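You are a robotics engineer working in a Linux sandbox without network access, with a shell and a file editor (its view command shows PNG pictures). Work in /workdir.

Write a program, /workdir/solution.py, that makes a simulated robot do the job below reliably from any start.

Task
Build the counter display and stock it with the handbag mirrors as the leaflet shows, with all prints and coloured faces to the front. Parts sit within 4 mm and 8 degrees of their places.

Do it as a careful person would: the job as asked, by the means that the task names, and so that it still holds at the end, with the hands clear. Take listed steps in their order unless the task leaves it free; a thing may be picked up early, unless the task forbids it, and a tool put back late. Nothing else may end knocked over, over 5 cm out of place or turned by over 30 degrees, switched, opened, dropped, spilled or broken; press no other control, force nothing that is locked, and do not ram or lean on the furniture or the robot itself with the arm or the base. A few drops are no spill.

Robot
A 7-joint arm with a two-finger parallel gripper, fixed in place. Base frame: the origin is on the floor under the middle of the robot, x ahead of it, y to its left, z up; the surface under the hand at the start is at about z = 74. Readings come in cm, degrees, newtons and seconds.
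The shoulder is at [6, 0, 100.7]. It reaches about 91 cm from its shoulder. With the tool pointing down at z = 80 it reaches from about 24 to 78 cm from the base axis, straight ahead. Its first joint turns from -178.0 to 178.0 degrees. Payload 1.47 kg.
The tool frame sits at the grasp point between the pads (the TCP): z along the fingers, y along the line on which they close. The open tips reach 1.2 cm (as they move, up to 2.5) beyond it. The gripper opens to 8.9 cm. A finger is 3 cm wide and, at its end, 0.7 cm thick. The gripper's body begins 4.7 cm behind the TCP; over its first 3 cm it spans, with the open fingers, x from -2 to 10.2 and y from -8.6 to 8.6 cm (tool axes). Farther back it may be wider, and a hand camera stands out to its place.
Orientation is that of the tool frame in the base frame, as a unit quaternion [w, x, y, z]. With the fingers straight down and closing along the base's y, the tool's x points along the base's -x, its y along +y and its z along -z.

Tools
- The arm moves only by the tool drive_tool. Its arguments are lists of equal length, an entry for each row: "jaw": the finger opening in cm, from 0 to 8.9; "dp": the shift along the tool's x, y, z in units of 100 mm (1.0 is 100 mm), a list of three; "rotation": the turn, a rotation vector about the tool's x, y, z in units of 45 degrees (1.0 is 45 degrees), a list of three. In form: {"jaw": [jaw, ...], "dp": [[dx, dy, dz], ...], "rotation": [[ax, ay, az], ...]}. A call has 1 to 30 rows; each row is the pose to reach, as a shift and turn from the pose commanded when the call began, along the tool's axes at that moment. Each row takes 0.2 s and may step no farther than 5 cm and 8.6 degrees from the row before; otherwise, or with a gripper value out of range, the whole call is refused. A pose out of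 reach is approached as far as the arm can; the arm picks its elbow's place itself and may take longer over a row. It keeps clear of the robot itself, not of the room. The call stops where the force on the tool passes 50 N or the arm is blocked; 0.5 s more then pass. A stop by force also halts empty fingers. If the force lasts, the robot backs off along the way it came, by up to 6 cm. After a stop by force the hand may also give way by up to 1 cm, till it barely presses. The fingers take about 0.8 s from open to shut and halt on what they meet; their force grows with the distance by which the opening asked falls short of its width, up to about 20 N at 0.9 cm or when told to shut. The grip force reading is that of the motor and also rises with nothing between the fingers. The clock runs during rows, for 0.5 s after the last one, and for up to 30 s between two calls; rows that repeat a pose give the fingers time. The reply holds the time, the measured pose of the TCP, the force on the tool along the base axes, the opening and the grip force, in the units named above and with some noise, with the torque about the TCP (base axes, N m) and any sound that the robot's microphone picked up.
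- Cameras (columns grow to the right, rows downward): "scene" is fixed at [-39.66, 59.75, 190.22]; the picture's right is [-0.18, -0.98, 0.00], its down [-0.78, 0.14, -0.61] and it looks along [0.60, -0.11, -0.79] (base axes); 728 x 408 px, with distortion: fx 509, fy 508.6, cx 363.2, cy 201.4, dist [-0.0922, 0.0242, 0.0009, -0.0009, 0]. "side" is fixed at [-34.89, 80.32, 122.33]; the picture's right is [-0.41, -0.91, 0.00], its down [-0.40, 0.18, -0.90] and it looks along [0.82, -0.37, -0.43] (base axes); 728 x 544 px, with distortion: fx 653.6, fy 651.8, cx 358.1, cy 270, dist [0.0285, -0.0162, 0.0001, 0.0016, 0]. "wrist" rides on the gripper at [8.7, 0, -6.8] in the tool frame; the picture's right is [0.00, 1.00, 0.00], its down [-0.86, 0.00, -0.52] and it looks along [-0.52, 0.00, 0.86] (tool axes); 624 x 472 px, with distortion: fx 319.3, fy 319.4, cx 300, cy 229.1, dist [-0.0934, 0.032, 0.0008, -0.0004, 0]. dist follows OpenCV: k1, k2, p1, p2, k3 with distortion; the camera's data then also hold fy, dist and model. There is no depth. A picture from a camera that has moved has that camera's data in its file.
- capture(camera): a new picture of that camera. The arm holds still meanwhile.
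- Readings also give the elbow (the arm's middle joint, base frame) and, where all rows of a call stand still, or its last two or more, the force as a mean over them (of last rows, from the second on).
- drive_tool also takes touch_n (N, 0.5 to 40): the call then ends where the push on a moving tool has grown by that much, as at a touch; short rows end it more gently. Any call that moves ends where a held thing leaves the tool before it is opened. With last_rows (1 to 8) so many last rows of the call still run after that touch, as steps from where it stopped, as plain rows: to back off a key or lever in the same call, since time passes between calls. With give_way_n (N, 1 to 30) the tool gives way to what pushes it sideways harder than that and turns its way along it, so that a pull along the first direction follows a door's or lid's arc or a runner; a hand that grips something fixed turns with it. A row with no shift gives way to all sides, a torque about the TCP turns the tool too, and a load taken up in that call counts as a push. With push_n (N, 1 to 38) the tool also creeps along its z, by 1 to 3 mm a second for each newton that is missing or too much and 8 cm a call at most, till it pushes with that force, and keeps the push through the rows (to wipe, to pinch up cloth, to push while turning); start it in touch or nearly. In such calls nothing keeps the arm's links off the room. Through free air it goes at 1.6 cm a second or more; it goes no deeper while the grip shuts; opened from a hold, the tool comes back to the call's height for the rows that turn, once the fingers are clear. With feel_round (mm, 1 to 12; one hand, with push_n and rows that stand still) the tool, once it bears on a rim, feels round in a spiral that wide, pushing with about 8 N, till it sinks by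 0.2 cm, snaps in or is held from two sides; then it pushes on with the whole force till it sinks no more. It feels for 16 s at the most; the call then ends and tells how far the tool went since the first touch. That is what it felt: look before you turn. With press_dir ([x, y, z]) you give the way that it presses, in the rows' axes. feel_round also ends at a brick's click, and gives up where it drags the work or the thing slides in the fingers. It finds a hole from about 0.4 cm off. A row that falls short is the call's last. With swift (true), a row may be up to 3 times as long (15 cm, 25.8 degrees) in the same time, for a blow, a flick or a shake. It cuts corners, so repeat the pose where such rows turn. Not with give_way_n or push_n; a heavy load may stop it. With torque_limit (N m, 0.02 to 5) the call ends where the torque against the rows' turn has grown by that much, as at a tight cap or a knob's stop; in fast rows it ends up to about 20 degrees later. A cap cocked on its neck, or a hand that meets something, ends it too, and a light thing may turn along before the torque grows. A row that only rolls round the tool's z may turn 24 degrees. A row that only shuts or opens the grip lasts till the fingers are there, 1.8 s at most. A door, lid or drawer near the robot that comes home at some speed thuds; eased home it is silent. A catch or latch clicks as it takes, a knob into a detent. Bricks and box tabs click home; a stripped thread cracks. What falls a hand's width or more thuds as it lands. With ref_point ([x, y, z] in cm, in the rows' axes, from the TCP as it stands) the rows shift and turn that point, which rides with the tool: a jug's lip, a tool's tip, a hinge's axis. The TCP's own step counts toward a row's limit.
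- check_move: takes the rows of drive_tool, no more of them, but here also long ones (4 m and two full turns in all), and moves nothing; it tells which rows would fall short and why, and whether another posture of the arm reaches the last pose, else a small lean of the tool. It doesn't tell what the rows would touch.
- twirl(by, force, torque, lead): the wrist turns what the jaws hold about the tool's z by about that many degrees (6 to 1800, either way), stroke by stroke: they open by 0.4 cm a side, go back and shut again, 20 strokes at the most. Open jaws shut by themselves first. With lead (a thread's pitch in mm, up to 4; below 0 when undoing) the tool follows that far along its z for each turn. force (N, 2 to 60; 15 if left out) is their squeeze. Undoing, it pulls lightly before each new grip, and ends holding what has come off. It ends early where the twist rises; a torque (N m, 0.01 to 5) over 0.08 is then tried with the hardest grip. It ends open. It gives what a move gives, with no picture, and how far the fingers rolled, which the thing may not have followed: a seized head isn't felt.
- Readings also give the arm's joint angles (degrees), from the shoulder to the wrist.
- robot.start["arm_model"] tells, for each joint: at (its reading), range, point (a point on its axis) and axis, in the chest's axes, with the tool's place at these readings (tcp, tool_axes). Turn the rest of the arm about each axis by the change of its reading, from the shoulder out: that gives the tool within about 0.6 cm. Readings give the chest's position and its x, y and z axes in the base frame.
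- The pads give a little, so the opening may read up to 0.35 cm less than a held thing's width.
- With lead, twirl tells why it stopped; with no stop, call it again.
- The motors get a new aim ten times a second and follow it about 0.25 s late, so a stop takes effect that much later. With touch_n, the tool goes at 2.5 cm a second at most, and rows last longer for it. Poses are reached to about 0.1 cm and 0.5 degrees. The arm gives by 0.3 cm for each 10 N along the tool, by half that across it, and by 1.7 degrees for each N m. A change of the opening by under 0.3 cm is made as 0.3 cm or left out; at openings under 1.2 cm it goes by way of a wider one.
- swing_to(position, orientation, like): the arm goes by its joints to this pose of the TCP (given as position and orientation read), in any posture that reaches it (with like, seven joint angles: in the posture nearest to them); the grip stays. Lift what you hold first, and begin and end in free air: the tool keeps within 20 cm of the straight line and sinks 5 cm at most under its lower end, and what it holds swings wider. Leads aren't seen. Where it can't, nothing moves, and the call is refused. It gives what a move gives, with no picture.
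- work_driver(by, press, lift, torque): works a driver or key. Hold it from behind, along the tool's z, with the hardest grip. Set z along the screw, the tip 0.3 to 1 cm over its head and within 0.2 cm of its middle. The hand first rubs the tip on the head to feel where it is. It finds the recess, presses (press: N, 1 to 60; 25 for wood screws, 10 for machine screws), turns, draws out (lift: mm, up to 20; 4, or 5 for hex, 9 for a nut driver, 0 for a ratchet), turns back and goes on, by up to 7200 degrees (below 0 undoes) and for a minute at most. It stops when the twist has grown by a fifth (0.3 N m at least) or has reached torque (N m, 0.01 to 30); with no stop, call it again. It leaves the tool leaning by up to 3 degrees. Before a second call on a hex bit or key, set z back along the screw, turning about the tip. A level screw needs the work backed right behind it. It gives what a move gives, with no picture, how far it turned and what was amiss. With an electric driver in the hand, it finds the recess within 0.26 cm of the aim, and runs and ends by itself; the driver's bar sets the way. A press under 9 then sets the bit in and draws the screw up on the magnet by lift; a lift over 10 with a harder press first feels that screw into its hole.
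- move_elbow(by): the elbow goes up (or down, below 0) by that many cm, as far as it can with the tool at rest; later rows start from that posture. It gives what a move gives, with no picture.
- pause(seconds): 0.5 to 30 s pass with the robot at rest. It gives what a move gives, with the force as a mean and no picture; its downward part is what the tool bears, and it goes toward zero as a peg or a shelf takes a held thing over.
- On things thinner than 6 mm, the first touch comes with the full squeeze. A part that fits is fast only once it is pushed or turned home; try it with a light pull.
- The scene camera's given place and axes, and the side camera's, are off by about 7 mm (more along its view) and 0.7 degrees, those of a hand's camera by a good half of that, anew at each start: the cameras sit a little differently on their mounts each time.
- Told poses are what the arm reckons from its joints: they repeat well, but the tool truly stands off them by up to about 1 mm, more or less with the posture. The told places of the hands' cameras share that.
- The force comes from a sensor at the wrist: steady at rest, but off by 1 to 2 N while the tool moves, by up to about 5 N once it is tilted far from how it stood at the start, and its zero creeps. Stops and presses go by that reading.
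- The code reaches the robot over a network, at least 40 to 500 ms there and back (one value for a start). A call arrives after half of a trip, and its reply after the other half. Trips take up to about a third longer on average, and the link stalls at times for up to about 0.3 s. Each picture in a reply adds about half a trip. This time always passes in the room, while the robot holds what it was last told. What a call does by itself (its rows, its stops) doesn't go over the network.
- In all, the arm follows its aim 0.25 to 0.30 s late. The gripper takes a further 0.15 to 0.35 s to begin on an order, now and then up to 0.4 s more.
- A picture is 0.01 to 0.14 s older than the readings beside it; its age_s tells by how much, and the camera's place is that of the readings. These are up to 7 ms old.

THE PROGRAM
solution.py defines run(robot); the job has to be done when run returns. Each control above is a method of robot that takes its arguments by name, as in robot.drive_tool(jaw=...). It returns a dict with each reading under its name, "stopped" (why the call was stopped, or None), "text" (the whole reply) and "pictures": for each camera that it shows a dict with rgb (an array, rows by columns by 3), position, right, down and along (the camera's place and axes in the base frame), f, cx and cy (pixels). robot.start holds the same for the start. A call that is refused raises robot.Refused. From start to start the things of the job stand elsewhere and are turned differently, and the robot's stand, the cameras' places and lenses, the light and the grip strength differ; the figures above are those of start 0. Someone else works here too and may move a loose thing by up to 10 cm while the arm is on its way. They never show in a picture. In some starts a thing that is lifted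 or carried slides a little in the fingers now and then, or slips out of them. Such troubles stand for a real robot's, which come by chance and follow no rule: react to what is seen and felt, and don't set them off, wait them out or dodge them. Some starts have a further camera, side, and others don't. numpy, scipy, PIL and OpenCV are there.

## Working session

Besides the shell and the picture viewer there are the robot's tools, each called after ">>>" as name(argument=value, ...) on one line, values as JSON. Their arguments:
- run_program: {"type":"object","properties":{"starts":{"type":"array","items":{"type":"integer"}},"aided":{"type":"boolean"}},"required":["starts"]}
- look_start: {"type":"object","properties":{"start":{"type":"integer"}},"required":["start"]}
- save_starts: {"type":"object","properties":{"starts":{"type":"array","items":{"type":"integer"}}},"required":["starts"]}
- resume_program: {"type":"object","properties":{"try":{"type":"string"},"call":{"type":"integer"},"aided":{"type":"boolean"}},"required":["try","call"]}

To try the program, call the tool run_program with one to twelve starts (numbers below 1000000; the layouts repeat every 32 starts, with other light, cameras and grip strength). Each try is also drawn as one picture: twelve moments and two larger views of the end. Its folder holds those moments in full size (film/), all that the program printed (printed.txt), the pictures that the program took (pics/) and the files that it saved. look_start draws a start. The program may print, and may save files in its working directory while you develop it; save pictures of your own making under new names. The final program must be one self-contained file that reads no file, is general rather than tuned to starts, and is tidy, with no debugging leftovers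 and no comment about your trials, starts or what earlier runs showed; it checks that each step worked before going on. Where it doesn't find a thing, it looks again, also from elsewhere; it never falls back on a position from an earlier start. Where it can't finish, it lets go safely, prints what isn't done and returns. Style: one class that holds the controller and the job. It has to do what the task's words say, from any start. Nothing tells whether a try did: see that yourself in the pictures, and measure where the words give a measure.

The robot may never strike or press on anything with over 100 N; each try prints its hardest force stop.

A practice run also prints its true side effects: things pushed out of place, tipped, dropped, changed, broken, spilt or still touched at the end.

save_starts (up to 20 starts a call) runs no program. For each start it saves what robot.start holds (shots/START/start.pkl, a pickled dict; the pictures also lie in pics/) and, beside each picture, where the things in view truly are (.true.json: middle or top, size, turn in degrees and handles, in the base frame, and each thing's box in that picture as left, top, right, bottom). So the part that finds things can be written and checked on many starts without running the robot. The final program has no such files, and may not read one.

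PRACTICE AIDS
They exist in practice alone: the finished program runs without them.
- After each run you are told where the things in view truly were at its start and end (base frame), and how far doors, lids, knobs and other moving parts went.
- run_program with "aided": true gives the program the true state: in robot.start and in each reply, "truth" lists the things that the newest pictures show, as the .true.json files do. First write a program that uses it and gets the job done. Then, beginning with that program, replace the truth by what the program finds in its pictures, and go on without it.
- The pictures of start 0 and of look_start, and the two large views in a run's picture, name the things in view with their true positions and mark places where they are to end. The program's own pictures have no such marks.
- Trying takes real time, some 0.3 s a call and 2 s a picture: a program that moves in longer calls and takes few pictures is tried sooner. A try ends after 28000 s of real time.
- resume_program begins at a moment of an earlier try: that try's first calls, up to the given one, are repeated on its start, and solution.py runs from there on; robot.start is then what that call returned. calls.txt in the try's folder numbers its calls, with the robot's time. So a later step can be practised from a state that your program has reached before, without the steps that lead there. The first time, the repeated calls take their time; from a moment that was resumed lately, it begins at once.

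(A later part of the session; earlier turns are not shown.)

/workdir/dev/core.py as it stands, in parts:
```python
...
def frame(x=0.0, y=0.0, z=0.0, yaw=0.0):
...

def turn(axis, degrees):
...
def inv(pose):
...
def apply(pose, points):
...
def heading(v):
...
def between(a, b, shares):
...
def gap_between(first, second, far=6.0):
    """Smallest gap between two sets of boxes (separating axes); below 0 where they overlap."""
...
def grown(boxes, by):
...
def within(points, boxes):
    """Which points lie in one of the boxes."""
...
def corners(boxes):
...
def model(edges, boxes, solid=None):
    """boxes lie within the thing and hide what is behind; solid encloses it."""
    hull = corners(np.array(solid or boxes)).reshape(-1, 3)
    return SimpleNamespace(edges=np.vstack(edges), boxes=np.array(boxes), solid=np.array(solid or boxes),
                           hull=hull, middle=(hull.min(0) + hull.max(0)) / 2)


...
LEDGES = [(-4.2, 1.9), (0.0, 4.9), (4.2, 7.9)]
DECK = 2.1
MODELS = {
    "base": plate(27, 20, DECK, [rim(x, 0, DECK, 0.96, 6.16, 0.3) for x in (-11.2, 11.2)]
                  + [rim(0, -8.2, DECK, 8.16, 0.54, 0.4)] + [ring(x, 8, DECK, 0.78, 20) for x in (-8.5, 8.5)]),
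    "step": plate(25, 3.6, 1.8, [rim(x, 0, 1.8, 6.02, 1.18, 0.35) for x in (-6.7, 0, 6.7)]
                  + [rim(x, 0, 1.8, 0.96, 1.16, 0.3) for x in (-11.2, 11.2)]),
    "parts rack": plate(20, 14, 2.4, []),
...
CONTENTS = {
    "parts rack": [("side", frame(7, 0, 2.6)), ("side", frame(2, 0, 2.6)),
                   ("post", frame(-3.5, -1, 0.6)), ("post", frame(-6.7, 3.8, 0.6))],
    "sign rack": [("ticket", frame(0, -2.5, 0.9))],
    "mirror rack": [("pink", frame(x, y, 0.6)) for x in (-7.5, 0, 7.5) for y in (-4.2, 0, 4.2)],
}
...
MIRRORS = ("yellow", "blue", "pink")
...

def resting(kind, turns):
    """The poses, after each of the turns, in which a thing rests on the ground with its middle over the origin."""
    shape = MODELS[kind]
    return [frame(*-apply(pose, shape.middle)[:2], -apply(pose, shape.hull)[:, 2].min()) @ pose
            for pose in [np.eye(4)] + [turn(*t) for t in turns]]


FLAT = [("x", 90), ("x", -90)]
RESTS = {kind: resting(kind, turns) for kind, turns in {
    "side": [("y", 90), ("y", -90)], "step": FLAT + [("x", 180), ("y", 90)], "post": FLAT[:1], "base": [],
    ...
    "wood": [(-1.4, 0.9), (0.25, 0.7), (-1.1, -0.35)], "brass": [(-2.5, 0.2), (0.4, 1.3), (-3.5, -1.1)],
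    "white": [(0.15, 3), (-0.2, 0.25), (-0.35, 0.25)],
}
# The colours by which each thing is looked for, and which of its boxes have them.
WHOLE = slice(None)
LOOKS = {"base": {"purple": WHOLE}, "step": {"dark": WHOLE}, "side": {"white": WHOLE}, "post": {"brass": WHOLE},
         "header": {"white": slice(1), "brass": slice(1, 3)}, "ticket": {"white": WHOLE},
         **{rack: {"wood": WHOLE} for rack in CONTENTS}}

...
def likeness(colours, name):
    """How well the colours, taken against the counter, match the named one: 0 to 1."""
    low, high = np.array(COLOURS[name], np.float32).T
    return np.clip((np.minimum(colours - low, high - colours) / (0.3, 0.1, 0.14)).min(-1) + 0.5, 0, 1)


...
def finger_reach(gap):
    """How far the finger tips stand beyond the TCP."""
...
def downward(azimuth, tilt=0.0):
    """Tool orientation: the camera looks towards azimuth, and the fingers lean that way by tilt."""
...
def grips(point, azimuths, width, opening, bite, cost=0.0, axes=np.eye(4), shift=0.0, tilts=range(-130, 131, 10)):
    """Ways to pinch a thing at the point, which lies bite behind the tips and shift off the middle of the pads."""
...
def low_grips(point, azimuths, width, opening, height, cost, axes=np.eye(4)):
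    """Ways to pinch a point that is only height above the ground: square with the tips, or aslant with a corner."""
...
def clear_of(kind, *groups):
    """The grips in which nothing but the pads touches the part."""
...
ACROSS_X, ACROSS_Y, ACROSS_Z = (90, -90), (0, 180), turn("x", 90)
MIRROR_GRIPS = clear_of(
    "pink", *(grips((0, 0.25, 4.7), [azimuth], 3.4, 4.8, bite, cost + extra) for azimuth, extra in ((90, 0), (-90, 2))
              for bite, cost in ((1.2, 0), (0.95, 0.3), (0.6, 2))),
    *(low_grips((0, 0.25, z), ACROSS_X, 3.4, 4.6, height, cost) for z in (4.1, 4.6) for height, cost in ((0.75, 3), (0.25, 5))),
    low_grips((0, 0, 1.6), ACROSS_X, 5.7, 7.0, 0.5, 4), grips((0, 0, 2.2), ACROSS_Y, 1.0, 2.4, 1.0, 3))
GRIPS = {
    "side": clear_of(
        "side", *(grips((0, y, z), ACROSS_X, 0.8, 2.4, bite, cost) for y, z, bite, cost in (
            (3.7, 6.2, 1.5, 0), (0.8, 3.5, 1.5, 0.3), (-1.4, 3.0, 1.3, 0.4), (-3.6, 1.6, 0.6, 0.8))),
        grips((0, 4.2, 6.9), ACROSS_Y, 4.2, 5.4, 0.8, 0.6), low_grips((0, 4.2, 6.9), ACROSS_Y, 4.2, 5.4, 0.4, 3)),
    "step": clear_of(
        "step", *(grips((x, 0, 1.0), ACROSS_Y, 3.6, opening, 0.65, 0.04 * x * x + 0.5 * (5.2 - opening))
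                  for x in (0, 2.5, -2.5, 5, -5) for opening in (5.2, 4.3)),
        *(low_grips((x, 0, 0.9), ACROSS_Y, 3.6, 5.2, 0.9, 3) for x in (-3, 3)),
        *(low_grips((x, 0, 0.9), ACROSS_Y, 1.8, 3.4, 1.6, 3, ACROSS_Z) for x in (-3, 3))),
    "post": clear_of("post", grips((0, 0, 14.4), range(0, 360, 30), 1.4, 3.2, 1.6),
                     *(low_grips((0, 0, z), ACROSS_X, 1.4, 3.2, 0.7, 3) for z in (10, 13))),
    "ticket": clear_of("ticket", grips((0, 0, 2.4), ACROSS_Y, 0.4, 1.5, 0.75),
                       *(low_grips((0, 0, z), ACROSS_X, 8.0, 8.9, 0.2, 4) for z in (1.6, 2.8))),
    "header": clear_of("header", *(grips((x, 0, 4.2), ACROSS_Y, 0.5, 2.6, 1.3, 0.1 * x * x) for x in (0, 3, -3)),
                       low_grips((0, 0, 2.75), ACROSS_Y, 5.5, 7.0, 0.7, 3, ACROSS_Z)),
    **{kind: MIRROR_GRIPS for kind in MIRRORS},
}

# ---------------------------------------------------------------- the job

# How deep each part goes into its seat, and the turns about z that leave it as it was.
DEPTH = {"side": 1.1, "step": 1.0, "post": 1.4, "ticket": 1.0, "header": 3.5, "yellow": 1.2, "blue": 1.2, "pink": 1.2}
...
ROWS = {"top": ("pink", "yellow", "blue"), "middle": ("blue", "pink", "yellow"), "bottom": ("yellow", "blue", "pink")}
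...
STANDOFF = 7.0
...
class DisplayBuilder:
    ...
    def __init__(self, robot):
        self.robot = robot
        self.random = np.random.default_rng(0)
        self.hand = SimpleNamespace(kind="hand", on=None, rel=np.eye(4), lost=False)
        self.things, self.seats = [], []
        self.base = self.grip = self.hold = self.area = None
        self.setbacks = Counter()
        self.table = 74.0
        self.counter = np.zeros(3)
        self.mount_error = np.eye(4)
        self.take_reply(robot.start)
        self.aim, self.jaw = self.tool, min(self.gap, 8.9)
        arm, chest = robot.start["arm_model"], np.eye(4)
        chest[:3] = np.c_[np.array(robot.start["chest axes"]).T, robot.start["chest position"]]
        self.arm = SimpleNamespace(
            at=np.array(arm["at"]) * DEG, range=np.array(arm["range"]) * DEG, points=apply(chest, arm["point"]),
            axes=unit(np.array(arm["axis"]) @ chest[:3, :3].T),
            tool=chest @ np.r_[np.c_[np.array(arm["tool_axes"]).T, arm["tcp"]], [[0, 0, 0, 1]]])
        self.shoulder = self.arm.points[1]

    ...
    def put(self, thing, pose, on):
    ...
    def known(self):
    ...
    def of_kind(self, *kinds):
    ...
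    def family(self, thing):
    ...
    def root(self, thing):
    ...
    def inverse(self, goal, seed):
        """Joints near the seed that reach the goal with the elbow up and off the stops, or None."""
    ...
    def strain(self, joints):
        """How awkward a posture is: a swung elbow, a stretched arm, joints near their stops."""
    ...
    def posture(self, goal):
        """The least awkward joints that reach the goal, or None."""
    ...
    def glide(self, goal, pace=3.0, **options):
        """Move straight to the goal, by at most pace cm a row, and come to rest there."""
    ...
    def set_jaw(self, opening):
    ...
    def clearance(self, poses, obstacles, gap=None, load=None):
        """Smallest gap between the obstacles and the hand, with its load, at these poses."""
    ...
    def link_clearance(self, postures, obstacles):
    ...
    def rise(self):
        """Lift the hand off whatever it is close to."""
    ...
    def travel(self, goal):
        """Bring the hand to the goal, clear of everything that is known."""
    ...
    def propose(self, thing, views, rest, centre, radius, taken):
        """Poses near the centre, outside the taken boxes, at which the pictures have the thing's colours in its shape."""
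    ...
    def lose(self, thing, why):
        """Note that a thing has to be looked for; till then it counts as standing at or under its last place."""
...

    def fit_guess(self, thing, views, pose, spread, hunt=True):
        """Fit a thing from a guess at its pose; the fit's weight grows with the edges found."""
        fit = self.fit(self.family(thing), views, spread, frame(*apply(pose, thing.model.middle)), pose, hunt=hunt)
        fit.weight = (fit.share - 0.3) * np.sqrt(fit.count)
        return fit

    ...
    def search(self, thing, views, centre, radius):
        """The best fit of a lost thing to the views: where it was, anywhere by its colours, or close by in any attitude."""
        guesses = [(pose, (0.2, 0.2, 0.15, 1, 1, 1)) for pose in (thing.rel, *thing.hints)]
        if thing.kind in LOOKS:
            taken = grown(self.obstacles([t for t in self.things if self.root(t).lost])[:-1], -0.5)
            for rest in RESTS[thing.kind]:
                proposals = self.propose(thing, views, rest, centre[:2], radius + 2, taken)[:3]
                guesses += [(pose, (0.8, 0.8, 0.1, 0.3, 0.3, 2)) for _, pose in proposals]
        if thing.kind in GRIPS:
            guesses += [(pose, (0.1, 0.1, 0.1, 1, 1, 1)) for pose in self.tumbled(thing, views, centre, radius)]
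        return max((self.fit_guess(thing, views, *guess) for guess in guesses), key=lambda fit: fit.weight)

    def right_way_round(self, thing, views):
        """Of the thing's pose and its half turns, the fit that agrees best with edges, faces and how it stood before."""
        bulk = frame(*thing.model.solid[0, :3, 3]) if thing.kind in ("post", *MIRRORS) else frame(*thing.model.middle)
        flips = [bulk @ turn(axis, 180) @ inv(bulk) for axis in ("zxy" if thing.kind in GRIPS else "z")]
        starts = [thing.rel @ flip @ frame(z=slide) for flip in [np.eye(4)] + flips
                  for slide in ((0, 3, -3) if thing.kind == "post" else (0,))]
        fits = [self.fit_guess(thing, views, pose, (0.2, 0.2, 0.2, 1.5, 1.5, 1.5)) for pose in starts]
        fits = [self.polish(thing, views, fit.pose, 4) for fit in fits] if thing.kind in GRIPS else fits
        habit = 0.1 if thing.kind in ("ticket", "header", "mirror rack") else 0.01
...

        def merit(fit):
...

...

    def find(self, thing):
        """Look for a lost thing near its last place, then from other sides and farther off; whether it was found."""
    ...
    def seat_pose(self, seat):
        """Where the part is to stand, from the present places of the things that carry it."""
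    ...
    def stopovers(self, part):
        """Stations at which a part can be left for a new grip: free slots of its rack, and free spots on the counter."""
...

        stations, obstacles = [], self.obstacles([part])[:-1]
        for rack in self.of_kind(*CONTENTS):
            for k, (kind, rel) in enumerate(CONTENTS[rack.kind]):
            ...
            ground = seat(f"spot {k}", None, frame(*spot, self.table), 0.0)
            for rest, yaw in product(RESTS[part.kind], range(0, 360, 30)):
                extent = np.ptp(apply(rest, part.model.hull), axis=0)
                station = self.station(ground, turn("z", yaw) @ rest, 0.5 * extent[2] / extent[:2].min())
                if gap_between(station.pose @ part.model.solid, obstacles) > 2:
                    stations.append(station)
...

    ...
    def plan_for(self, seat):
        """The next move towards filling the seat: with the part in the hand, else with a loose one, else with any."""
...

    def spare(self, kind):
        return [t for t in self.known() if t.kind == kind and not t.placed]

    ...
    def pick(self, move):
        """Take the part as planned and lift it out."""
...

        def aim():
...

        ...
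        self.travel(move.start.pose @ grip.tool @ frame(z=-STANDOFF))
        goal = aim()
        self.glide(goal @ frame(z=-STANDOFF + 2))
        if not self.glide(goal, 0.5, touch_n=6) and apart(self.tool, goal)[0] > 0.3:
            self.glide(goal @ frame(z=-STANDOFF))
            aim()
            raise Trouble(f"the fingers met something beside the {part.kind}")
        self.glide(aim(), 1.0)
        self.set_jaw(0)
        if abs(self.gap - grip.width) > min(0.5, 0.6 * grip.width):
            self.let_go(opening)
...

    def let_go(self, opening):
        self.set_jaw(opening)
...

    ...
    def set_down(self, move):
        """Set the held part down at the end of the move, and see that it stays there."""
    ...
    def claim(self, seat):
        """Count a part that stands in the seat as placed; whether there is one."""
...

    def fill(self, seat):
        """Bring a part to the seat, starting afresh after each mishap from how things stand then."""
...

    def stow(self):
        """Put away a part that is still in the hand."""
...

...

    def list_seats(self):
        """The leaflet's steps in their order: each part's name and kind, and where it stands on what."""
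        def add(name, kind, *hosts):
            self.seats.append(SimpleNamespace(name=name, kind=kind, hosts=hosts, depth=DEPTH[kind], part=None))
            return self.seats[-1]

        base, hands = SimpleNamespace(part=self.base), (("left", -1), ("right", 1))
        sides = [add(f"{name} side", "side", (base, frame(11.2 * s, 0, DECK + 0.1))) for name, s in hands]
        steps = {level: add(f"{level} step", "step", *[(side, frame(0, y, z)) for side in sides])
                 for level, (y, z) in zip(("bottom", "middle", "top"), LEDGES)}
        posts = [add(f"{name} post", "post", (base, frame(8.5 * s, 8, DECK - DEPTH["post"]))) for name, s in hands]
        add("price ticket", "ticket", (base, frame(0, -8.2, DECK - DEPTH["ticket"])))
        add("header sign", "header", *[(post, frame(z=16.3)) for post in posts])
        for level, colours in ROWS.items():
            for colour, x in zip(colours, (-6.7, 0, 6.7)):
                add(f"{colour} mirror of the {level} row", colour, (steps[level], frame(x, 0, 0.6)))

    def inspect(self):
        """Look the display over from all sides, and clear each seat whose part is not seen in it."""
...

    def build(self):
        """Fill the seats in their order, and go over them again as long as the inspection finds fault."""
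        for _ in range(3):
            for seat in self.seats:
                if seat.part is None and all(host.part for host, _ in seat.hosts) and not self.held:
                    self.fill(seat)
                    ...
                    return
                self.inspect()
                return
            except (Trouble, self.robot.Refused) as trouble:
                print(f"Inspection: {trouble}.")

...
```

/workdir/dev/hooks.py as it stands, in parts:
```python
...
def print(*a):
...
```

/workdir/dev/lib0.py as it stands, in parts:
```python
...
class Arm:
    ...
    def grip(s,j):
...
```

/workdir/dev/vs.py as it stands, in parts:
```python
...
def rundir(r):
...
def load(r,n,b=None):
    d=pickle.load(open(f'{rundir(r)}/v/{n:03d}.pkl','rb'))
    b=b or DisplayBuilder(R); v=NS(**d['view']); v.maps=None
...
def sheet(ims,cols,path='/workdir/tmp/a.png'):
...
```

View /workdir/tmp/a.png

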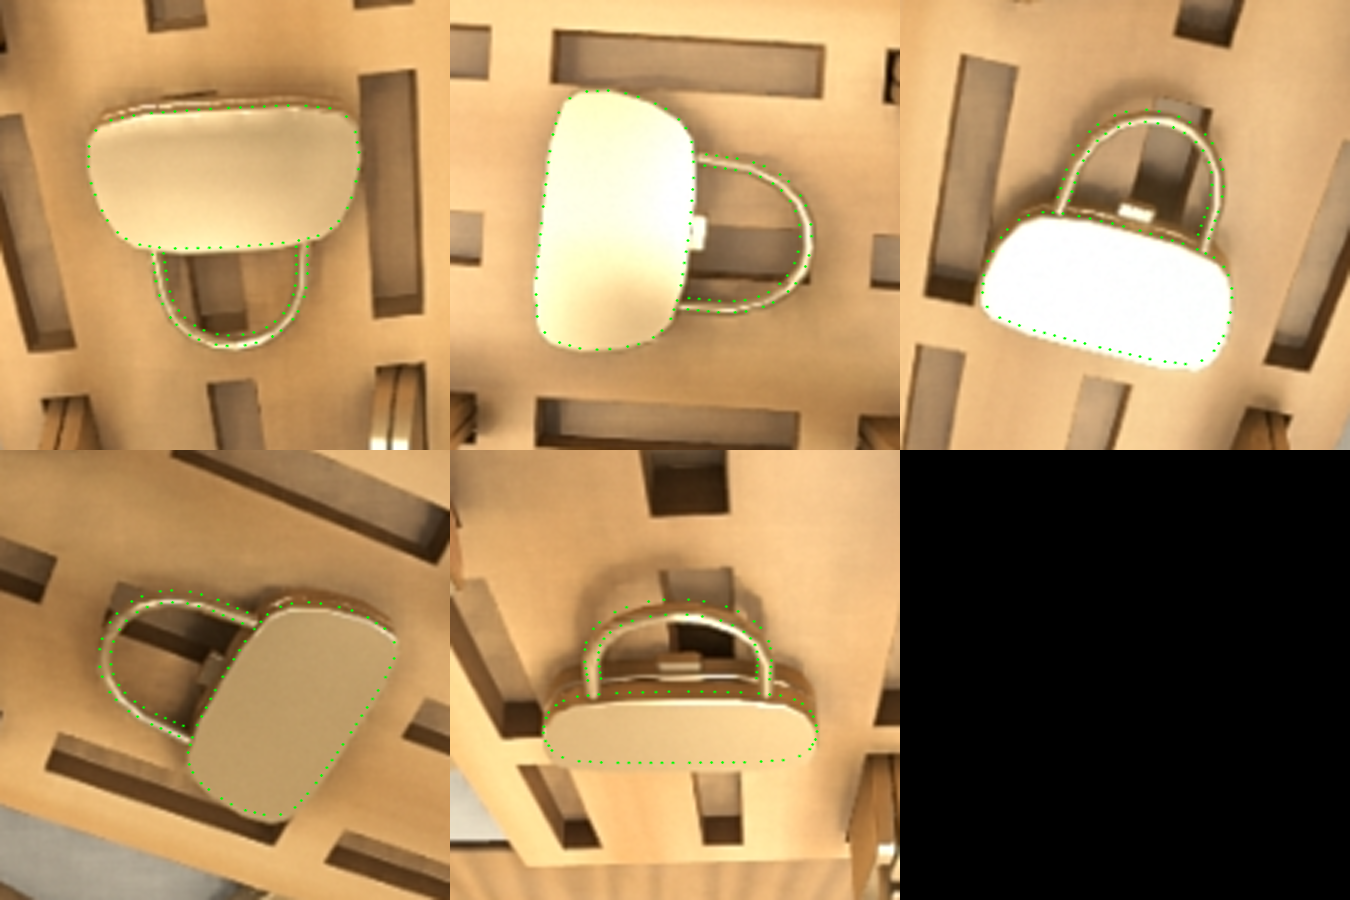

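```bash
cd /workdir/dev
cat t_plan.py; sed -n 1,60p mock.py; sed -n 862,892p core.py
```

```text
"""planner on true layouts: cost per seat"""
from tr import *
import time
for s in eval(sys.argv[1]):
    b,_=builder(s); from_truth(b,s); o=f'{s:2d} '
    b.area=np.array([t.rel[:2,3] for t in b.things if t.on is None]); b.list_seats()
    t0=time.time()
    for seat in b.seats:
        try:
            p=b.plan_for(seat); part=p.part
            tilt=lambda T: np.degrees(np.arccos(-T[2,2])); A,B=p.start.pose@p.grip.tool,p.end.pose@p.grip.tool
            o+=f'{seat.kind[:2]}{p.cost:.1f}'+(f'[{(p.grip.tool@p.grip.pinch)[1,3]:.1f}]' if seat.kind=='side' else '')+(f'({tilt(A):.0f},{tilt(B):.0f})' if max(tilt(A),tilt(B))>25 else '')+(f'B{p.grip.cost:.0f}' if p.grip.cost>=1.5 else '')+('' if p.end.seat is seat else '>'+p.end.name)+' '
        except Trouble:
            part=[t for t in b.things if t.kind==seat.kind and not t.placed][0]; o+=f'{seat.kind[:2]}XXX '
        b.put(part,b.seat_pose(seat),b.base); part.placed=True; seat.part=part
    print(o,f'{time.time()-t0:.0f}s',flush=True)
"""kinematic stand-in for the robot: moves exactly, pictures are the start's"""
import pickle, sys, numpy as np
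sys.path.insert(0,'/workdir/tmp'); sys.path.insert(0,'/workdir/dev')
import core as C
from core import *
from tab import truth
class Mock:
    class Refused(Exception): pass
    def __init__(s,n):
        s.start=pickle.load(open(f'/workdir/shots/{n}/start.pkl','rb')); s.start['truth']=truth(n)
        s.k=C.DisplayBuilder(s); s.q=s.k.joints.copy(); s.T=s.k.forward(s.q)[0]; s.gap=8.9; s.t=0; s.width=0
    def reply(s):
        x,y,z,w=Rotation.from_matrix(s.T[:3,:3]).as_quat()
        return {'t':round(s.t,1),'text':'t: 0','stopped':None,'position':s.T[:3,3].tolist(),'orientation':[w,x,y,z],'joint angles':(s.q/DEG).tolist(),'finger_gap':s.gap,'ft_force':[0,0,0],'moment':[0,0,0],'grip_force':0}
    def drive_tool(s,jaw,dp,rotation,**k):
        assert len(jaw)<=30; O=s.T
        for d,r in zip(dp,rotation):
            T=O@twist(np.r_[np.array(d)*10,np.array(r)*45*DEG]); a,b=apart(s.T,T); assert a<5 and b<8.6,(a,b); s.T=T; s.t+=.2
        q=s.k.inverse(s.T,s.q)
        if q is None: print('   MOCK: unreachable',s.T[:3,3])
        else: s.q=q
        s.gap=max(jaw[-1],s.width if jaw[-1]==0 else 0); s.t+=.7; return s.reply()
    def swing_to(s,position,orientation,like):
        w,x,y,z=orientation; s.T=twist(np.r_[position,Rotation.from_quat([x,y,z,w]).as_rotvec()]); q=np.array(like)*DEG; s.t+=1+np.abs(q-s.q).max()/.5; s.q=q; return s.reply()
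    def capture(s,camera):
        p=dict(s.start['pictures'][camera])
        if camera=='wrist':
            c=s.T@MOUNT; p.update(position=c[:3,3],right=c[:3,0],down=c[:3,1],along=c[:3,2])
        return {'pictures':{camera:p}}
        """Pictures from high above the counter, in these directions from the shoulder."""
        views = []
        for azimuth in azimuths:
            spot = apply(frame(*self.shoulder[:2], self.table, azimuth), [radius + 9, 0, 0])
            self.travel(self.vantage(spot, azimuth + 180, 100, 52))
            views.append(self.snap())
        return views

    def look_at(self, target, azimuth, pitch, distance):
        """A picture of the target from as near to the wished side as the arm can safely come; or None."""
        obstacles = self.obstacles()
        for swing, steeper, farther in sorted(product((0, 20, -20, 45, -45), (0, 12, 25), (0, 6, 13)),
                                              key=lambda c: abs(c[0]) + 1.5 * c[1] + 3 * c[2]):
            tool = self.vantage(target, azimuth + swing, min(pitch + steeper, 100), distance + farther)
            if np.linalg.norm((tool[:3, 3] - self.shoulder)[:2]) < 68 and self.clearance([tool], obstacles) > 3.5:
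                joints = self.posture(tool)
                if joints is not None and self.strain(joints) < 3 and self.link_clearance([joints], obstacles) > 3:
                    self.travel(tool)
                    return self.snap()
        return None

    def look_round(self, target, distance, swing=0):
        """Pictures of the target from above and from three sides."""
        azimuth = heading(target - self.shoulder)
        views = [self.look_at(target, azimuth + swing + side, pitch, distance)
                 for side, pitch in ((-100, 62), (180, 85), (100, 62), (20, 60))]
        views = [view for view in views if view is not None]
        return views if len(views) > 1 else views + self.overview((azimuth - 15, azimuth + 15))

    def colours_at(self, view, points, but=()):
        """Colours, taken against the counter, of those of the points that the view shows."""
```

```bash
cd /workdir/dev; python3 - <<'E'
s=open('core.py').read()
def rep(a,b,n=1):
    global s
    assert s.count(a)==n,(s.count(a),a)
    s=s.replace(a,b)
# rests
rep('''def resting(kind, turns):
    """The poses, after each of the turns, in which a thing rests on the ground with its middle over the origin."""
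    shape = MODELS[kind]
    return [frame(*-apply(pose, shape.middle)[:2], -apply(pose, shape.hull)[:, 2].min()) @ pose
            for pose in [np.eye(4)] + [turn(*t) for t in turns]]


FLAT = [("x", 90), ("x", -90)]
RESTS = {kind: resting(kind, turns) for kind, turns in {''','''def grounded(shape, pose):
    """The pose shifted so that the thing touches the ground with its middle over the origin."""
    return frame(*-apply(pose, shape.middle)[:2], -apply(pose, shape.hull)[:, 2].min()) @ pose


# The ways in which each thing can rest on level ground.
FLAT = [("x", 90), ("x", -90)]
RESTS = {kind: [grounded(MODELS[kind], turn(*t)) for t in [("z", 0), *turns]] for kind, turns in {''')
rep('''    hull = corners(np.array(solid or boxes)).reshape(-1, 3)
    return SimpleNamespace(edges=np.vstack(edges), boxes=np.array(boxes), solid=np.array(solid or boxes),
                           hull=hull, middle=(hull.min(0) + hull.max(0)) / 2)
''','''    solid = np.array(solid or boxes)
    hull = corners(solid).reshape(-1, 3)
    return SimpleNamespace(edges=np.vstack(edges), boxes=np.array(boxes), solid=solid, hull=hull,
                           middle=(hull.min(0) + hull.max(0)) / 2, bulk=solid[np.linalg.det(solid).argmax(), :3, 3])
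''')
rep('''bulk = frame(*thing.model.solid[0, :3, 3]) if thing.kind in ("post", *MIRRORS) else frame(*thing.model.middle)
        flips = [bulk @ turn(axis, 180) @ inv(bulk) for''','''pivot = frame(*thing.model.bulk if thing.kind in ("post", *MIRRORS) else thing.model.middle)
        flips = [pivot @ turn(axis, 180) @ inv(pivot) for''')
# colours
rep('''    "white": [(0.15, 3), (-0.2, 0.25), (-0.35, 0.25)],
''','''    "white": [(0.15, 3), (-0.2, 0.25), (-0.35, 0.25)], "counter": [(-1.2, 0.3), (-0.16, 0.16), (-0.2, 0.2)],
''')
rep('''         **{rack: {"wood": WHOLE} for rack in CONTENTS}}''','''         **{rack: {"wood": WHOLE} for rack in CONTENTS}, **{kind: {"any": WHOLE} for kind in MIRRORS}}''')
rep('''    """How well the colours, taken against the counter, match the named one: 0 to 1."""
''','''    """How well the colours, taken against the counter, match the named one: 0 to 1."""
    if name == "any":
        return 1 - likeness(colours, "counter")
''')
# grips
a=s.index('MIRROR_GRIPS = clear_of('); b=s.index('    **{kind: MIRROR_GRIPS')
s=s[:a]+'''MIRROR_GRIPS = clear_of(
    "pink", *(grips((0, 0.25, 4.7), [azimuth], 3.4, 4.8, bite, cost + extra) for azimuth, extra in ((90, 0), (-90, 2))
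              for bite, cost in ((1.2, 0), (0.95, 0.3), (0.6, 2))),
    *(low_grips((0, 0.25, z), ACROSS_X, 3.4, 4.6, 0.75, 3.5) for z in (4.1, 4.6)),
    *(grips((0, 0.25, 5.0), ACROSS_X, 3.4, 4.4, bite, cost, tilts=(-90, 90)) for bite, cost in ((0.7, 2.5), (0.22, 6))),
    *(low_grips((0, 0, z), ACROSS_X, 5.7, opening, 0.5, cost + 7.0 - opening) for z, cost in ((1.5, 3), (2.0, 4)) for opening in (7.0, 6.3)),
    grips((0, 0, 3.05), ACROSS_Y, 6.0, 6.8, 0.47, 5, ACROSS_Z, tilts=(0, 180)), grips((0, 0, 2.2), ACROSS_Y, 1.0, 2.4, 1.0, 3))
GRIPS = {
    "side": clear_of(
        "side", *(grips((0, y, z), ACROSS_X, 0.8, 2.4, bite, cost) for y, z, bite, cost in (
            (3.7, 6.2, 1.5, 0), (0.8, 3.5, 1.5, 0.3), (-1.4, 3.0, 1.3, 0.4), (-3.6, 1.6, 0.6, 0.8))),
        grips((0, 4.2, 6.9), ACROSS_Y, 4.2, 5.4, 0.8, 0.6), low_grips((0, 4.2, 6.9), ACROSS_Y, 4.2, 5.4, 0.4, 3),
        low_grips((0, 0, 2.28), ACROSS_Y, 6.8, 8.0, 0.4, 4, ACROSS_Z)),
    "step": clear_of(
        "step", *(grips((x, 0, 1.0), ACROSS_Y, 3.6, opening, 0.65, 0.04 * x * x + 0.5 * (5.2 - opening))
                  for x in (0, 2.5, -2.5, 5, -5) for opening in (5.2, 4.3)),
        *(low_grips((x, 0, 0.9), ACROSS_Y, 3.6, 5.2, 0.9, 3) for x in (-3, 3)),
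        *(low_grips((x, 0, 0.9), ACROSS_Y, 1.8, 3.4, 1.6, 3, ACROSS_Z) for x in (-3, 3))),
    "post": clear_of("post", grips((0, 0, 14.4), range(0, 360, 30), 1.4, 3.2, 1.6),
                     *(low_grips((0, 0, z), ACROSS_X, 1.4, opening, 0.7, 2 + 0.1 * (z - 9) ** 2 + 3.2 - opening)
                       for z in (4, 7, 10, 13) for opening in (3.2, 2.1))),
    "ticket": clear_of("ticket", grips((0, 0, 2.4), ACROSS_Y, 0.4, 1.5, 0.75),
                       *(low_grips((0, 0, z), ACROSS_X, 8.0, 8.9, 0.2, 4) for z in (1.6, 2.8)),
                       grips((0, 0, 1.6), ACROSS_Y, 3.2, 4.4, 0.17, 4, ACROSS_Z, tilts=(0, 180))),
    "header": clear_of("header", *(grips((x, 0, 4.2), ACROSS_Y, 0.5, 2.6, 1.3, 0.1 * x * x) for x in (0, 3, -3)),
                       *(low_grips((x, 0, 2.75), ACROSS_Y, 5.5, 7.0, 0.7, 3 + 0.1 * x * x, ACROSS_Z) for x in (0, 4, -4))),
'''+s[b:]
# plausibility
rep('''        """Fit a thing from a guess at its pose; the fit's weight grows with the edges found."""
        fit = self.fit(self.family(thing), views, spread, frame(*apply(pose, thing.model.middle)), pose, hunt=hunt)
''','''        """Fit a thing from a guess at its pose; the fit's weight grows with the edges found."""
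        fit = self.fit(self.family(thing), views, spread, frame(*apply(pose, thing.model.middle)), pose, hunt=hunt)
        fit.share *= self.has_room(thing, fit.pose)
''')
rep('''    def fit_guess(self, thing''','''    def has_room(self, thing, pose):
        """Whether the thing can be there: neither sunk into the counter nor in the place of another."""
        others = [apply(self.pose(t), t.model.bulk) for t in self.known() if t is not thing]
        return apply(pose, thing.model.hull)[:, 2].min() > self.table - 1.2 and \\
            np.linalg.norm(others - apply(pose, thing.model.bulk), axis=1).min() > 0.85

    def fit_guess(self, thing''')
rep('''        if thing.kind in LOOKS:
            taken = grown(self.obstacles([t for t in self.things if self.root(t).lost])[:-1], -0.5)
            for rest in RESTS[thing.kind]:
                proposals = self.propose(thing, views, rest, centre[:2], radius + 2, taken)[:3]
                guesses += [(pose, (0.8, 0.8, 0.1, 0.3, 0.3, 2)) for _, pose in proposals]
''','''        taken = grown(self.obstacles([t for t in self.things if self.root(t).lost])[:-1], -0.5)
        for rest in RESTS[thing.kind]:
            proposals = self.propose(thing, views, rest, centre[:2], radius + 2, taken)[:3]
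            guesses += [(pose, (0.8, 0.8, 0.1, 0.3, 0.3, 2)) for _, pose in proposals]
''')
# stopovers
rep('''            for rest, yaw in product(RESTS[part.kind], range(0, 360, 30)):
                extent = np.ptp(apply(rest, part.model.hull), axis=0)
                station = self.station(ground, turn("z", yaw) @ rest, 0.5 * extent[2] / extent[:2].min())
''','''            for rest, yaw in product([*RESTS[part.kind], as_it_is], range(0, 360, 30)):
                extent = np.ptp(apply(rest, part.model.hull), axis=0)
                station = self.station(ground, turn("z", yaw) @ rest, 10 if rest is as_it_is else 0.5 * extent[2] / extent[:2].min())
''')
rep('''        stations, obstacles = [], self.obstacles([part])[:-1]
''','''        stations, obstacles, as_it_is = [], self.obstacles([part])[:-1], grounded(part.model, self.pose(part))
''')
# drag planning
rep('''    def spare(self, kind):''','''    def plan_drag(self, part):
        """Tool pose at which the shut fingers rest on the part, and the shift that takes it best into the open; or None."""
        solid, obstacles = self.pose(part) @ part.model.solid, self.obstacles([part])
        walls = obstacles[corners(obstacles)[..., 2].max(1) > corners(solid)[..., 2].min() + 0.8]
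        column = apply(self.pose(part), part.model.bulk) + np.outer(np.arange(10, -0.1, -0.05), [0, 0, 1])
        spot, fence = column[within(column, solid).argmax()], cv2.convexHull(self.area.astype(np.float32))

        def room(shift):
            return gap_between(frame(*shift) @ solid, walls, 5)

        def merit(shift):
            end = (spot + shift)[:2]
            astray = max(0, -cv2.pointPolygonTest(fence, end.tolist(), True))
            awkward = max(0, abs(np.linalg.norm(end - self.shoulder[:2]) - 48) - 10)
            return room(shift) - 0.7 * astray - 0.4 * awkward - 0.05 * np.linalg.norm(shift)

        shifts = [apply(turn("z", a), [length, 0, 0]) for a in range(0, 360, 15) for length in (2.5, 5, 8, 12)]
        shifts = [s for s in shifts if all(room(s * k) > min(0.1, room(s * 0)) - 0.2 for k in np.linspace(0.1, 1, 10))]
        tools = [frame(*spot) @ downward(azimuth, tilt) @ frame(x=-1.52 * np.sign(tilt), z=-finger_reach(0))
                 for azimuth in range(0, 360, 30) for tilt in (0, 20, -20, 35, -35, -50)]
        postures = [(tool, joints) for tool in tools if self.clearance([tool, tool @ frame(z=-STANDOFF)], obstacles, 0) > 0.2
                    and (joints := self.posture(tool)) is not None and self.link_clearance([joints], obstacles) > 0.5]
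        postures.sort(key=lambda p: self.strain(p[1]) + 5 * p[0][2, 2])
        for shift, (tool, joints) in product(sorted(shifts, key=merit, reverse=True)[:20], postures):
            end = frame(*shift) @ tool
            if self.clearance(between(tool, end, np.linspace(0, 1, 8)), obstacles, 0) > 0.2 and self.inverse(end, joints) is not None:
                return tool, shift
        return None

    def spare(self, kind):''')
# pick
rep('''        self.glide(aim(), 1.0)
        self.set_jaw(0)
''','''        goal = aim()
        if part.loose and self.clearance([goal], self.obstacles([part]), grip.width) < 0.25:
            goal = self.skim(goal, finger_reach(grip.width) - finger_reach(opening))
        self.glide(goal, 1.0)
        self.set_jaw(0)
''')
rep('''    def let_go(self, opening):''','''    def skim(self, goal, growth):
        """Feel for the ground under a low grip; the pose from which the tips, which grow as they shut, just reach it."""
        self.glide(frame(z=0.3) @ goal, 1.0)
        return goal if self.glide(frame(z=-0.35 - growth) @ goal, 0.1, touch_n=2.5) else self.tool @ frame(z=-growth)

    def drag(self, part, tool, shift):
        """Slide the part along under the shut finger tips."""
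        self.setbacks[id(part), "drag"] += 1
        self.set_jaw(0)
        self.travel(tool @ frame(z=-STANDOFF))
        if self.glide(frame(z=0.6) @ tool, 0.5, touch_n=5) and not self.glide(frame(z=-1.5) @ tool, 0.1, touch_n=4):
            self.glide(frame(*shift) @ self.aim, 0.4, push_n=7, press_dir=(-self.aim[2, :3]).tolist())
            part.rel = frame(*shift) @ part.rel
        self.glide(self.aim @ frame(z=-STANDOFF), 1.5)
        self.aim = self.tool
        self.lose(part, "had to be slid into the open")

    def let_go(self, opening):''')
a=s.index('    def fill(self, seat):'); b=s.index('    def stow(self):')
s=s[:a]+'''    def carry_out(self, move, seat):
        """Make the move; if it goes wrong, that grip at that station is less likely to be chosen again."""
        station = move.start
        try:
            if not self.held:
                self.pick(move)
            station = move.end
            self.set_down(move)
        except (Trouble, self.robot.Refused):
            self.setbacks[station.name, id(move.grip)] += 12 if self.held else 2
            self.setbacks[id(move.part), seat.name] += 1
            raise

    def advance(self, seat):
        """Move a part towards the seat, else look for one again, else slide one free; False if none of that can be done."""
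        move = self.plan_for(seat)
        if move:
            self.carry_out(move, seat)
            return True
        for part in self.of_kind(seat.kind):
            if part.lost and part.searches < 3:
                self.find(part)
                return True
            if part.loose and not (part.lost or self.held) and self.setbacks[id(part), "drag"] < 4 and (way := self.plan_drag(part)):
                self.drag(part, *way)
        print(f"{seat.name.capitalize()}: there is no way to bring a {seat.kind}.")
        return False

    def fill(self, seat):
        """Bring a part to the seat, starting afresh after each mishap from how things stand then."""
        for attempt in range(14):
            try:
                if attempt:
                    self.rise()
                for thing in [t for t in self.things if t.lost]:
                    if thing.searches < (1 if thing.kind in GRIPS else 3):
                        self.find(thing)
                if self.base.lost or self.claim(seat) or not self.advance(seat) or self.claim(seat):
                    break
            except (Trouble, self.robot.Refused) as trouble:
                print(f"{seat.name.capitalize()}: {trouble}.")
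        self.stow()

'''+s[b:]
# stages
a=s.index('    def list_seats(self):'); b=s.index('    def inspect(self):')
s=s[:a]+'''    def list_seats(self):
        """The leaflet's steps in their order: each part's name and kind, and where it stands on what."""
        def seat(name, kind, *hosts):
            return SimpleNamespace(name=name, kind=kind, hosts=hosts, depth=DEPTH[kind], part=None)

        base, hands = SimpleNamespace(part=self.base), (("left", -1), ("right", 1))
        sides = [seat(f"{name} side", "side", (base, frame(11.2 * s, 0, DECK + 0.1))) for name, s in hands]
        steps = {level: seat(f"{level} step", "step", *[(side, frame(0, y, z)) for side in sides])
                 for level, (y, z) in zip(("bottom", "middle", "top"), LEDGES)}
        posts = [seat(f"{name} post", "post", (base, frame(8.5 * s, 8, DECK - DEPTH["post"]))) for name, s in hands]
        signs = [seat("price ticket", "ticket", (base, frame(0, -8.2, DECK - DEPTH["ticket"]))),
                 seat("header sign", "header", *[(post, frame(z=16.3)) for post in posts])]
        rows = [[seat(f"{colour} mirror of the {level} row", colour, (steps[level], frame(x, 0, 0.6)))
                 for colour, x in zip(colours, (-6.7, 0, 6.7))] for level, colours in ROWS.items()]
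        self.stages = [sides, list(steps.values()), posts, signs, *rows]
        self.seats = sum(self.stages, [])

'''+s[b:]
rep('''        """Fill the seats in their order, and go over them again as long as the inspection finds fault."""
        for _ in range(3):
            for seat in self.seats:
                if seat.part''','''        """Go through the leaflet's steps, each seat twice if need be, and again while the inspection finds fault."""
        for _ in range(3):
            for seat in [seat for stage in self.stages for seat in 2 * stage]:
                if seat.part''')
rep('''                self.inspect()
                return
''','''                self.inspect()
                if all(seat.part for seat in self.seats):
                    return
''')
rep('self.things, self.seats = [], []','self.things, self.stages, self.seats = [], [], []')
open('core.py','w').write(s)
E
python3 -c "
import core
print({k:len(v) for k,v in core.GRIPS.items()})
from collections import Counter
for k in core.GRIPS: print(k,Counter((g.width,g.opening) for g in core.GRIPS[k]))
print({k:m.bulk.round(1).tolist() for k,m in core.MODELS.items()})
"; cat tr.py
```

```text
{'side': 270, 'step': 468, 'post': 644, 'ticket': 234, 'header': 264, 'yellow': 520, 'blue': 520, 'pink': 520}
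side Counter({(0.8, 2.4): 122, (4.2, 5.4): 84, (6.8, 8.0): 64})
step Counter({(3.6, 5.2): 244, (3.6, 4.3): 128, (1.8, 3.4): 96})
post Counter({(1.4, 3.2): 372, (1.4, 2.1): 272})
ticket Counter({(8.0, 8.9): 176, (0.4, 1.5): 54, (3.2, 4.4): 4})
header Counter({(5.5, 7.0): 204, (0.5, 2.6): 60})
yellow Counter({(5.7, 7.0): 176, (5.7, 6.3): 176, (3.4, 4.6): 68, (1.0, 2.4): 54, (3.4, 4.8): 34, (3.4, 4.4): 8, (6.0, 6.8): 4})
blue Counter({(5.7, 7.0): 176, (5.7, 6.3): 176, (3.4, 4.6): 68, (1.0, 2.4): 54, (3.4, 4.8): 34, (3.4, 4.4): 8, (6.0, 6.8): 4})
pink Counter({(5.7, 7.0): 176, (5.7, 6.3): 176, (3.4, 4.6): 68, (1.0, 2.4): 54, (3.4, 4.8): 34, (3.4, 4.4): 8, (6.0, 6.8): 4})
{'base': [0.0, 0.0, 1.0], 'step': [0.0, 0.0, 0.9], 'parts rack': [0.0, 0.0, 1.2], 'mirror rack': [0.0, 0.0, 0.8], 'sign rack': [0.0, 0.0, 0.9], 'ticket': [0.0, 0.0, 1.6], 'side': [0.0, 2.1, 2.4], 'post': [0.0, 0.0, 8.2], 'header': [0.0, 0.0, 2.8], 'yellow': [0.0, 0.0, 1.7], 'blue': [0.0, 0.0, 1.7], 'pink': [0.0, 0.0, 1.7], 'leaflet': [0.0, 12.4, 10.1], 'plan': [0.0, 12.4, 10.1]}
from vs import *
from tab import truth
def from_truth(b,s):
    T=truth(s); b.things=[]
    g = lambda n: [t for t in T if t['name'] == n]
    P = lambda t, z=None: frame(t['centre'][0], t['centre'][1], t['foot_top_z'][0] if z is None else z, t['yaw'])
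    b.base = b.add('base', P(g('display base')[0]))
    for t in g('slotted step'): b.add('step', P(t))
    S=g('stepped side'); c=np.mean([t['centre'] for t in S],0)
    r = b.add('parts rack', frame(c[0],c[1],74,S[0]['yaw']) @ frame(-4.5))
    for x in (7, 2): b.add('side', frame(x, 0, 2.6), r)
    for x, y in ((-3.5, -1), (-6.7, 3.8)): b.add('post', frame(x, y, .6), r)
    r = b.add('sign rack', P(g('price ticket')[0], 74) @ frame(0, 2.5)); b.add('ticket', frame(0, -2.5, .9), r)
    h=b.add('header', P(g('header sign')[0]))
    if h.rel[2,3]>74.3: b.put(h,h.rel,r)
    M = g('handbag mirror'); c = np.mean([t['centre'] for t in M], 0)
    r = b.add('mirror rack', frame(c[0], c[1], 74, M[0]['yaw']) @ frame(3.75))
    for k, y in (('yellow', -4.2), ('blue', 0), ('pink', 4.2)):
        for x in (7.5, 0, -7.5): b.add(k, frame(x, y, .6), r)
def builder(s):
    class R: start=pickle.load(open(f'/workdir/shots/{s}/start.pkl','rb'))
    return DisplayBuilder(R),R.start
```

```bash
cd /workdir/dev; python3 - <<'E'
s=open('core.py').read()
a='''            self.setbacks[station.name, id(move.grip)] += 12 if self.held else 2
            self.setbacks[id(move.part), seat.name] += 1
            raise
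'''
assert a in s
s=s.replace(a,'''            if not self.base.lost:
                self.setbacks[station.name, id(move.grip)] += 12 if self.held else 2
                self.setbacks[id(move.part), seat.name] += 1
            raise
''')
open('core.py','w').write(s)
E
cat > t_fall.py <<'E'
"""planner on random fallen poses: t_fall.py KINDS N"""
from vs import *
import time, os
from collections import Counter
rng=np.random.default_rng(int(sys.argv[3]) if len(sys.argv)>3 else 0)
RUNS=['20_0','20_2','20_4','20_5','20_7','20_8','19_12','19_14','19_33','19_35','19_36','19_37']
def state(r,k):
    n=0
    while True:
        n+=1
        d=pickle.load(open(f'{rundir(r)}/v/{n:03d}.pkl','rb'))
        if any(t[2]==-1 for t in d['things']): break
    b,v=load(r,n-1); b.base=b.things[0]
    b.area=np.array([t.rel[:2,3] for t in b.things if t.on is None]); b.list_seats()
    for s in b.seats[:k]:
        p=b.spare(s.kind)[0]; b.put(p,b.seat_pose(s),b.base); p.placed=True; s.part=p
    return b
IDX={'side':[0,1],'step':[2,3,4],'post':[5,6],'ticket':[7],'header':[8],'mirror':list(range(9,18))}
for kind in sys.argv[1].split(','):
    res=Counter()
    for i in range(int(sys.argv[2])):
        r=RUNS[i%len(RUNS)]; k=rng.choice(IDX[kind]); b=state(r,k); seat=b.seats[k]
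        part=b.spare(seat.kind)[0]
        for t in b.spare(seat.kind)[1:]: t.kind,t.placed=t.kind,True
        src=b.middle(part); dst=b.seat_pose(seat)[:3,3]; ob=b.obstacles([part])[:-1]
        fence=cv2.convexHull(b.area.astype(np.float32))
        while True:
            c=src+(dst-src)*max(0,rng.uniform(-.6,1))+rng.normal(0,7,3); ri=rng.integers(1,len(RESTS[part.kind]) if kind!='step' else 4)
            P=frame(c[0],c[1],b.table,rng.uniform(0,360))@RESTS[part.kind][ri]
            if gap_between(P@part.model.solid,ob)>0 and cv2.pointPolygonTest(fence,c[:2].tolist(),True)>-9 and np.linalg.norm(c[:2])>28: break
        part.on,part.rel,part.loose=None,P,True
        o=''; t0=time.time()
        for _ in range(5):
            if kind=='post': part.rel=part.rel@turn('z',heading(part.rel[2,:2])-90)
            m=b.plan_for(seat)
            if m: o+=f'c{m.cost:.0f} w{m.grip.width}g{m.grip.cost:.1f}>{m.end.name[:6]}'; break
            w=b.plan_drag(part)
            if not w or _==4: o+='NONE'; break
            o+=f'drag{np.linalg.norm(w[1]):.0f} '; part.rel=frame(*w[1])@part.rel
        res['NONE' if 'NONE' in o else 'drag' if 'drag' in o else 'plan']+=1
        if 'NONE' in o or 'drag' in o or os.environ.get('V'): print(' ',r,k,part.kind,ri,f'r{np.linalg.norm(c[:2]):.0f} gap{gap_between(P@part.model.solid,ob):.1f}',o,f'{time.time()-t0:.0f}s',flush=True)
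    print(kind,dict(res),flush=True)
E
export OMP_NUM_THREADS=1; (V=1 timeout 550 python3 t_fall.py mirror 24 > ../tmp/f1.txt 2>&1 &  timeout 550 python3 t_fall.py side,post,ticket,header,step 12 > ../tmp/f2.txt 2>&1; wait); cat ../tmp/f1.txt ../tmp/f2.txt
```

```text
  20_0 16 blue 1 r77 gap0.1 c29 w3.4g6.0>spot 0 2s
  20_2 12 blue 1 r36 gap0.5 c16 w3.4g3.5>slot 1 1s
  20_4 11 blue 1 r43 gap3.8 c17 w3.4g3.5>slot 0 1s
  20_5 14 yellow 2 r55 gap0.8 c34 w6.0g5.0>spot 0 3s
  20_7 15 yellow 2 r35 gap1.0 c32 w5.7g3.0>spot 0 3s
  20_8 14 yellow 1 r38 gap0.7 c27 w3.4g3.5>spot 2 3s
  19_12 14 yellow 1 r37 gap0.5 c26 w3.4g2.5>spot 2 3s
  19_14 16 blue 1 r59 gap0.4 c21 w5.7g4.0>spot 0 1s
  19_33 15 yellow 2 r40 gap1.1 c13 w3.4g6.0>yellow 0s
  19_35 9 pink 2 r48 gap1.8 c21 w5.7g4.0>spot 0 1s
  19_36 16 blue 2 r38 gap1.7 c14 w3.4g6.0>blue m 1s
  19_37 9 pink 2 r54 gap3.5 c21 w5.7g4.0>spot 0 1s
  20_0 11 blue 2 r46 gap2.2 c22 w5.7g4.0>spot 0 1s
  20_2 17 pink 1 r52 gap0.1 c21 w5.7g4.0>spot 0 1s
  20_4 12 blue 2 r54 gap0.9 c27 w6.0g5.0>spot 0 2s
  20_5 11 blue 2 r28 gap0.4 drag12 drag12 c14 w3.4g6.0>blue m 2s
  20_7 9 pink 1 r55 gap0.0 c29 w5.7g3.7>spot 0 2s
  20_8 9 pink 2 r53 gap1.1 c24 w5.7g3.0>spot 0 1s
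  19_12 13 pink 1 r54 gap2.4 c16 w3.4g3.5>slot 1 1s
  19_14 12 blue 2 r36 gap0.3 c24 w5.7g3.0>spot 1 1s
  19_33 14 yellow 2 r56 gap0.4 drag2 drag2 drag2 drag2 NONE 4s
  19_35 12 blue 1 r44 gap1.2 c27 w5.7g3.0>spot 0 2s
  19_36 9 pink 2 r68 gap1.1 drag5 drag2 drag2 drag2 NONE 3s
  19_37 12 blue 2 r54 gap0.3 c35 w3.4g6.0>spot 0 2s
mirror {'plan': 21, 'drag': 1, 'NONE': 2}
  20_0 1 side 1 r65 gap0.0 drag2 drag2 drag2 drag2 NONE 3s
  20_2 1 side 1 r70 gap0.1 drag2 drag2 drag2 drag2 NONE 2s
side {'NONE': 2, 'plan': 10}
  19_12 5 post 1 r62 gap0.6 drag8 c7 w1.4g2.1>left p 1s
  19_37 6 post 1 r73 gap0.3 drag12 c9 w1.4g3.6>right  1s
post {'plan': 10, 'drag': 2}
  19_12 7 ticket 2 r59 gap0.2 drag12 c10 w8.0g4.0>price  0s
ticket {'plan': 11, 'drag': 1}
  20_0 8 header 2 r78 gap0.3 drag2 drag2 drag2 drag2 NONE 8s
  20_4 8 header 1 r80 gap1.8 drag5 drag12 drag5 drag2 NONE 9s
  20_7 8 header 1 r88 gap5.4 drag5 drag2 drag12 drag12 NONE 4s
  19_36 8 header 1 r74 gap2.0 drag2 drag2 drag2 drag2 NONE 8s
header {'NONE': 4, 'plan': 8}
  20_5 2 step 2 r58 gap1.8 drag2 c29 w1.8g3.0>spot 2 1s
  19_36 2 step 1 r66 gap0.9 drag5 c29 w1.8g3.0>spot 0 2s
step {'plan': 10, 'drag': 2}
```

```bash
cd /workdir/dev; python3 - <<'E'
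s=open('t_fall.py').read()
s=s.replace("        res['NONE'","""        if 'NONE' in o:
            im=np.full((480,400,3),255,np.uint8); f=lambda p:np.c_[200-p[:,1]*3+30,440-p[:,0]*4*0-p[:,0]*3-60].astype(np.int32)
            for bx in ob: cv2.polylines(im,[cv2.convexHull(f(corners(bx[None])[0]))],True,(90,90,90))
            for Q,col in ((P,(255,0,0)),(part.rel,(0,0,255))):
                for bx in Q@part.model.solid: cv2.polylines(im,[cv2.convexHull(f(corners(bx[None])[0]))],True,col)
            cv2.circle(im,tuple(f(b.shoulder[None])[0].tolist()),5,(0,150,0)); cv2.putText(im,f'{r} {part.kind} {ri}',(5,20),0,.6,(0,0,0),1)
            for st in {s.name:s for s in b.stopovers(part)}.values(): cv2.circle(im,tuple(f(st.pose[None,:3,3])[0].tolist()),3,(0,150,0),-1)
            cv2.imwrite(f'/workdir/tmp/none_{kind}_{i}.png',im[:400,:,::-1])
        res['NONE'""")
open('t_fall.py','w').write(s)
E
export OMP_NUM_THREADS=1; rm -f ../tmp/none_*; (timeout 550 python3 t_fall.py mirror 24 > ../tmp/f1.txt 2>&1 &  timeout 550 python3 t_fall.py side,post,ticket,header 12 > ../tmp/f2.txt 2>&1; wait); python3 -c "
from vs import *
sheet([cv2.imread(f)[...,::-1] for f in sorted(glob.glob('/workdir/tmp/none_*'))],4)"
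```

```text
(no output)
```

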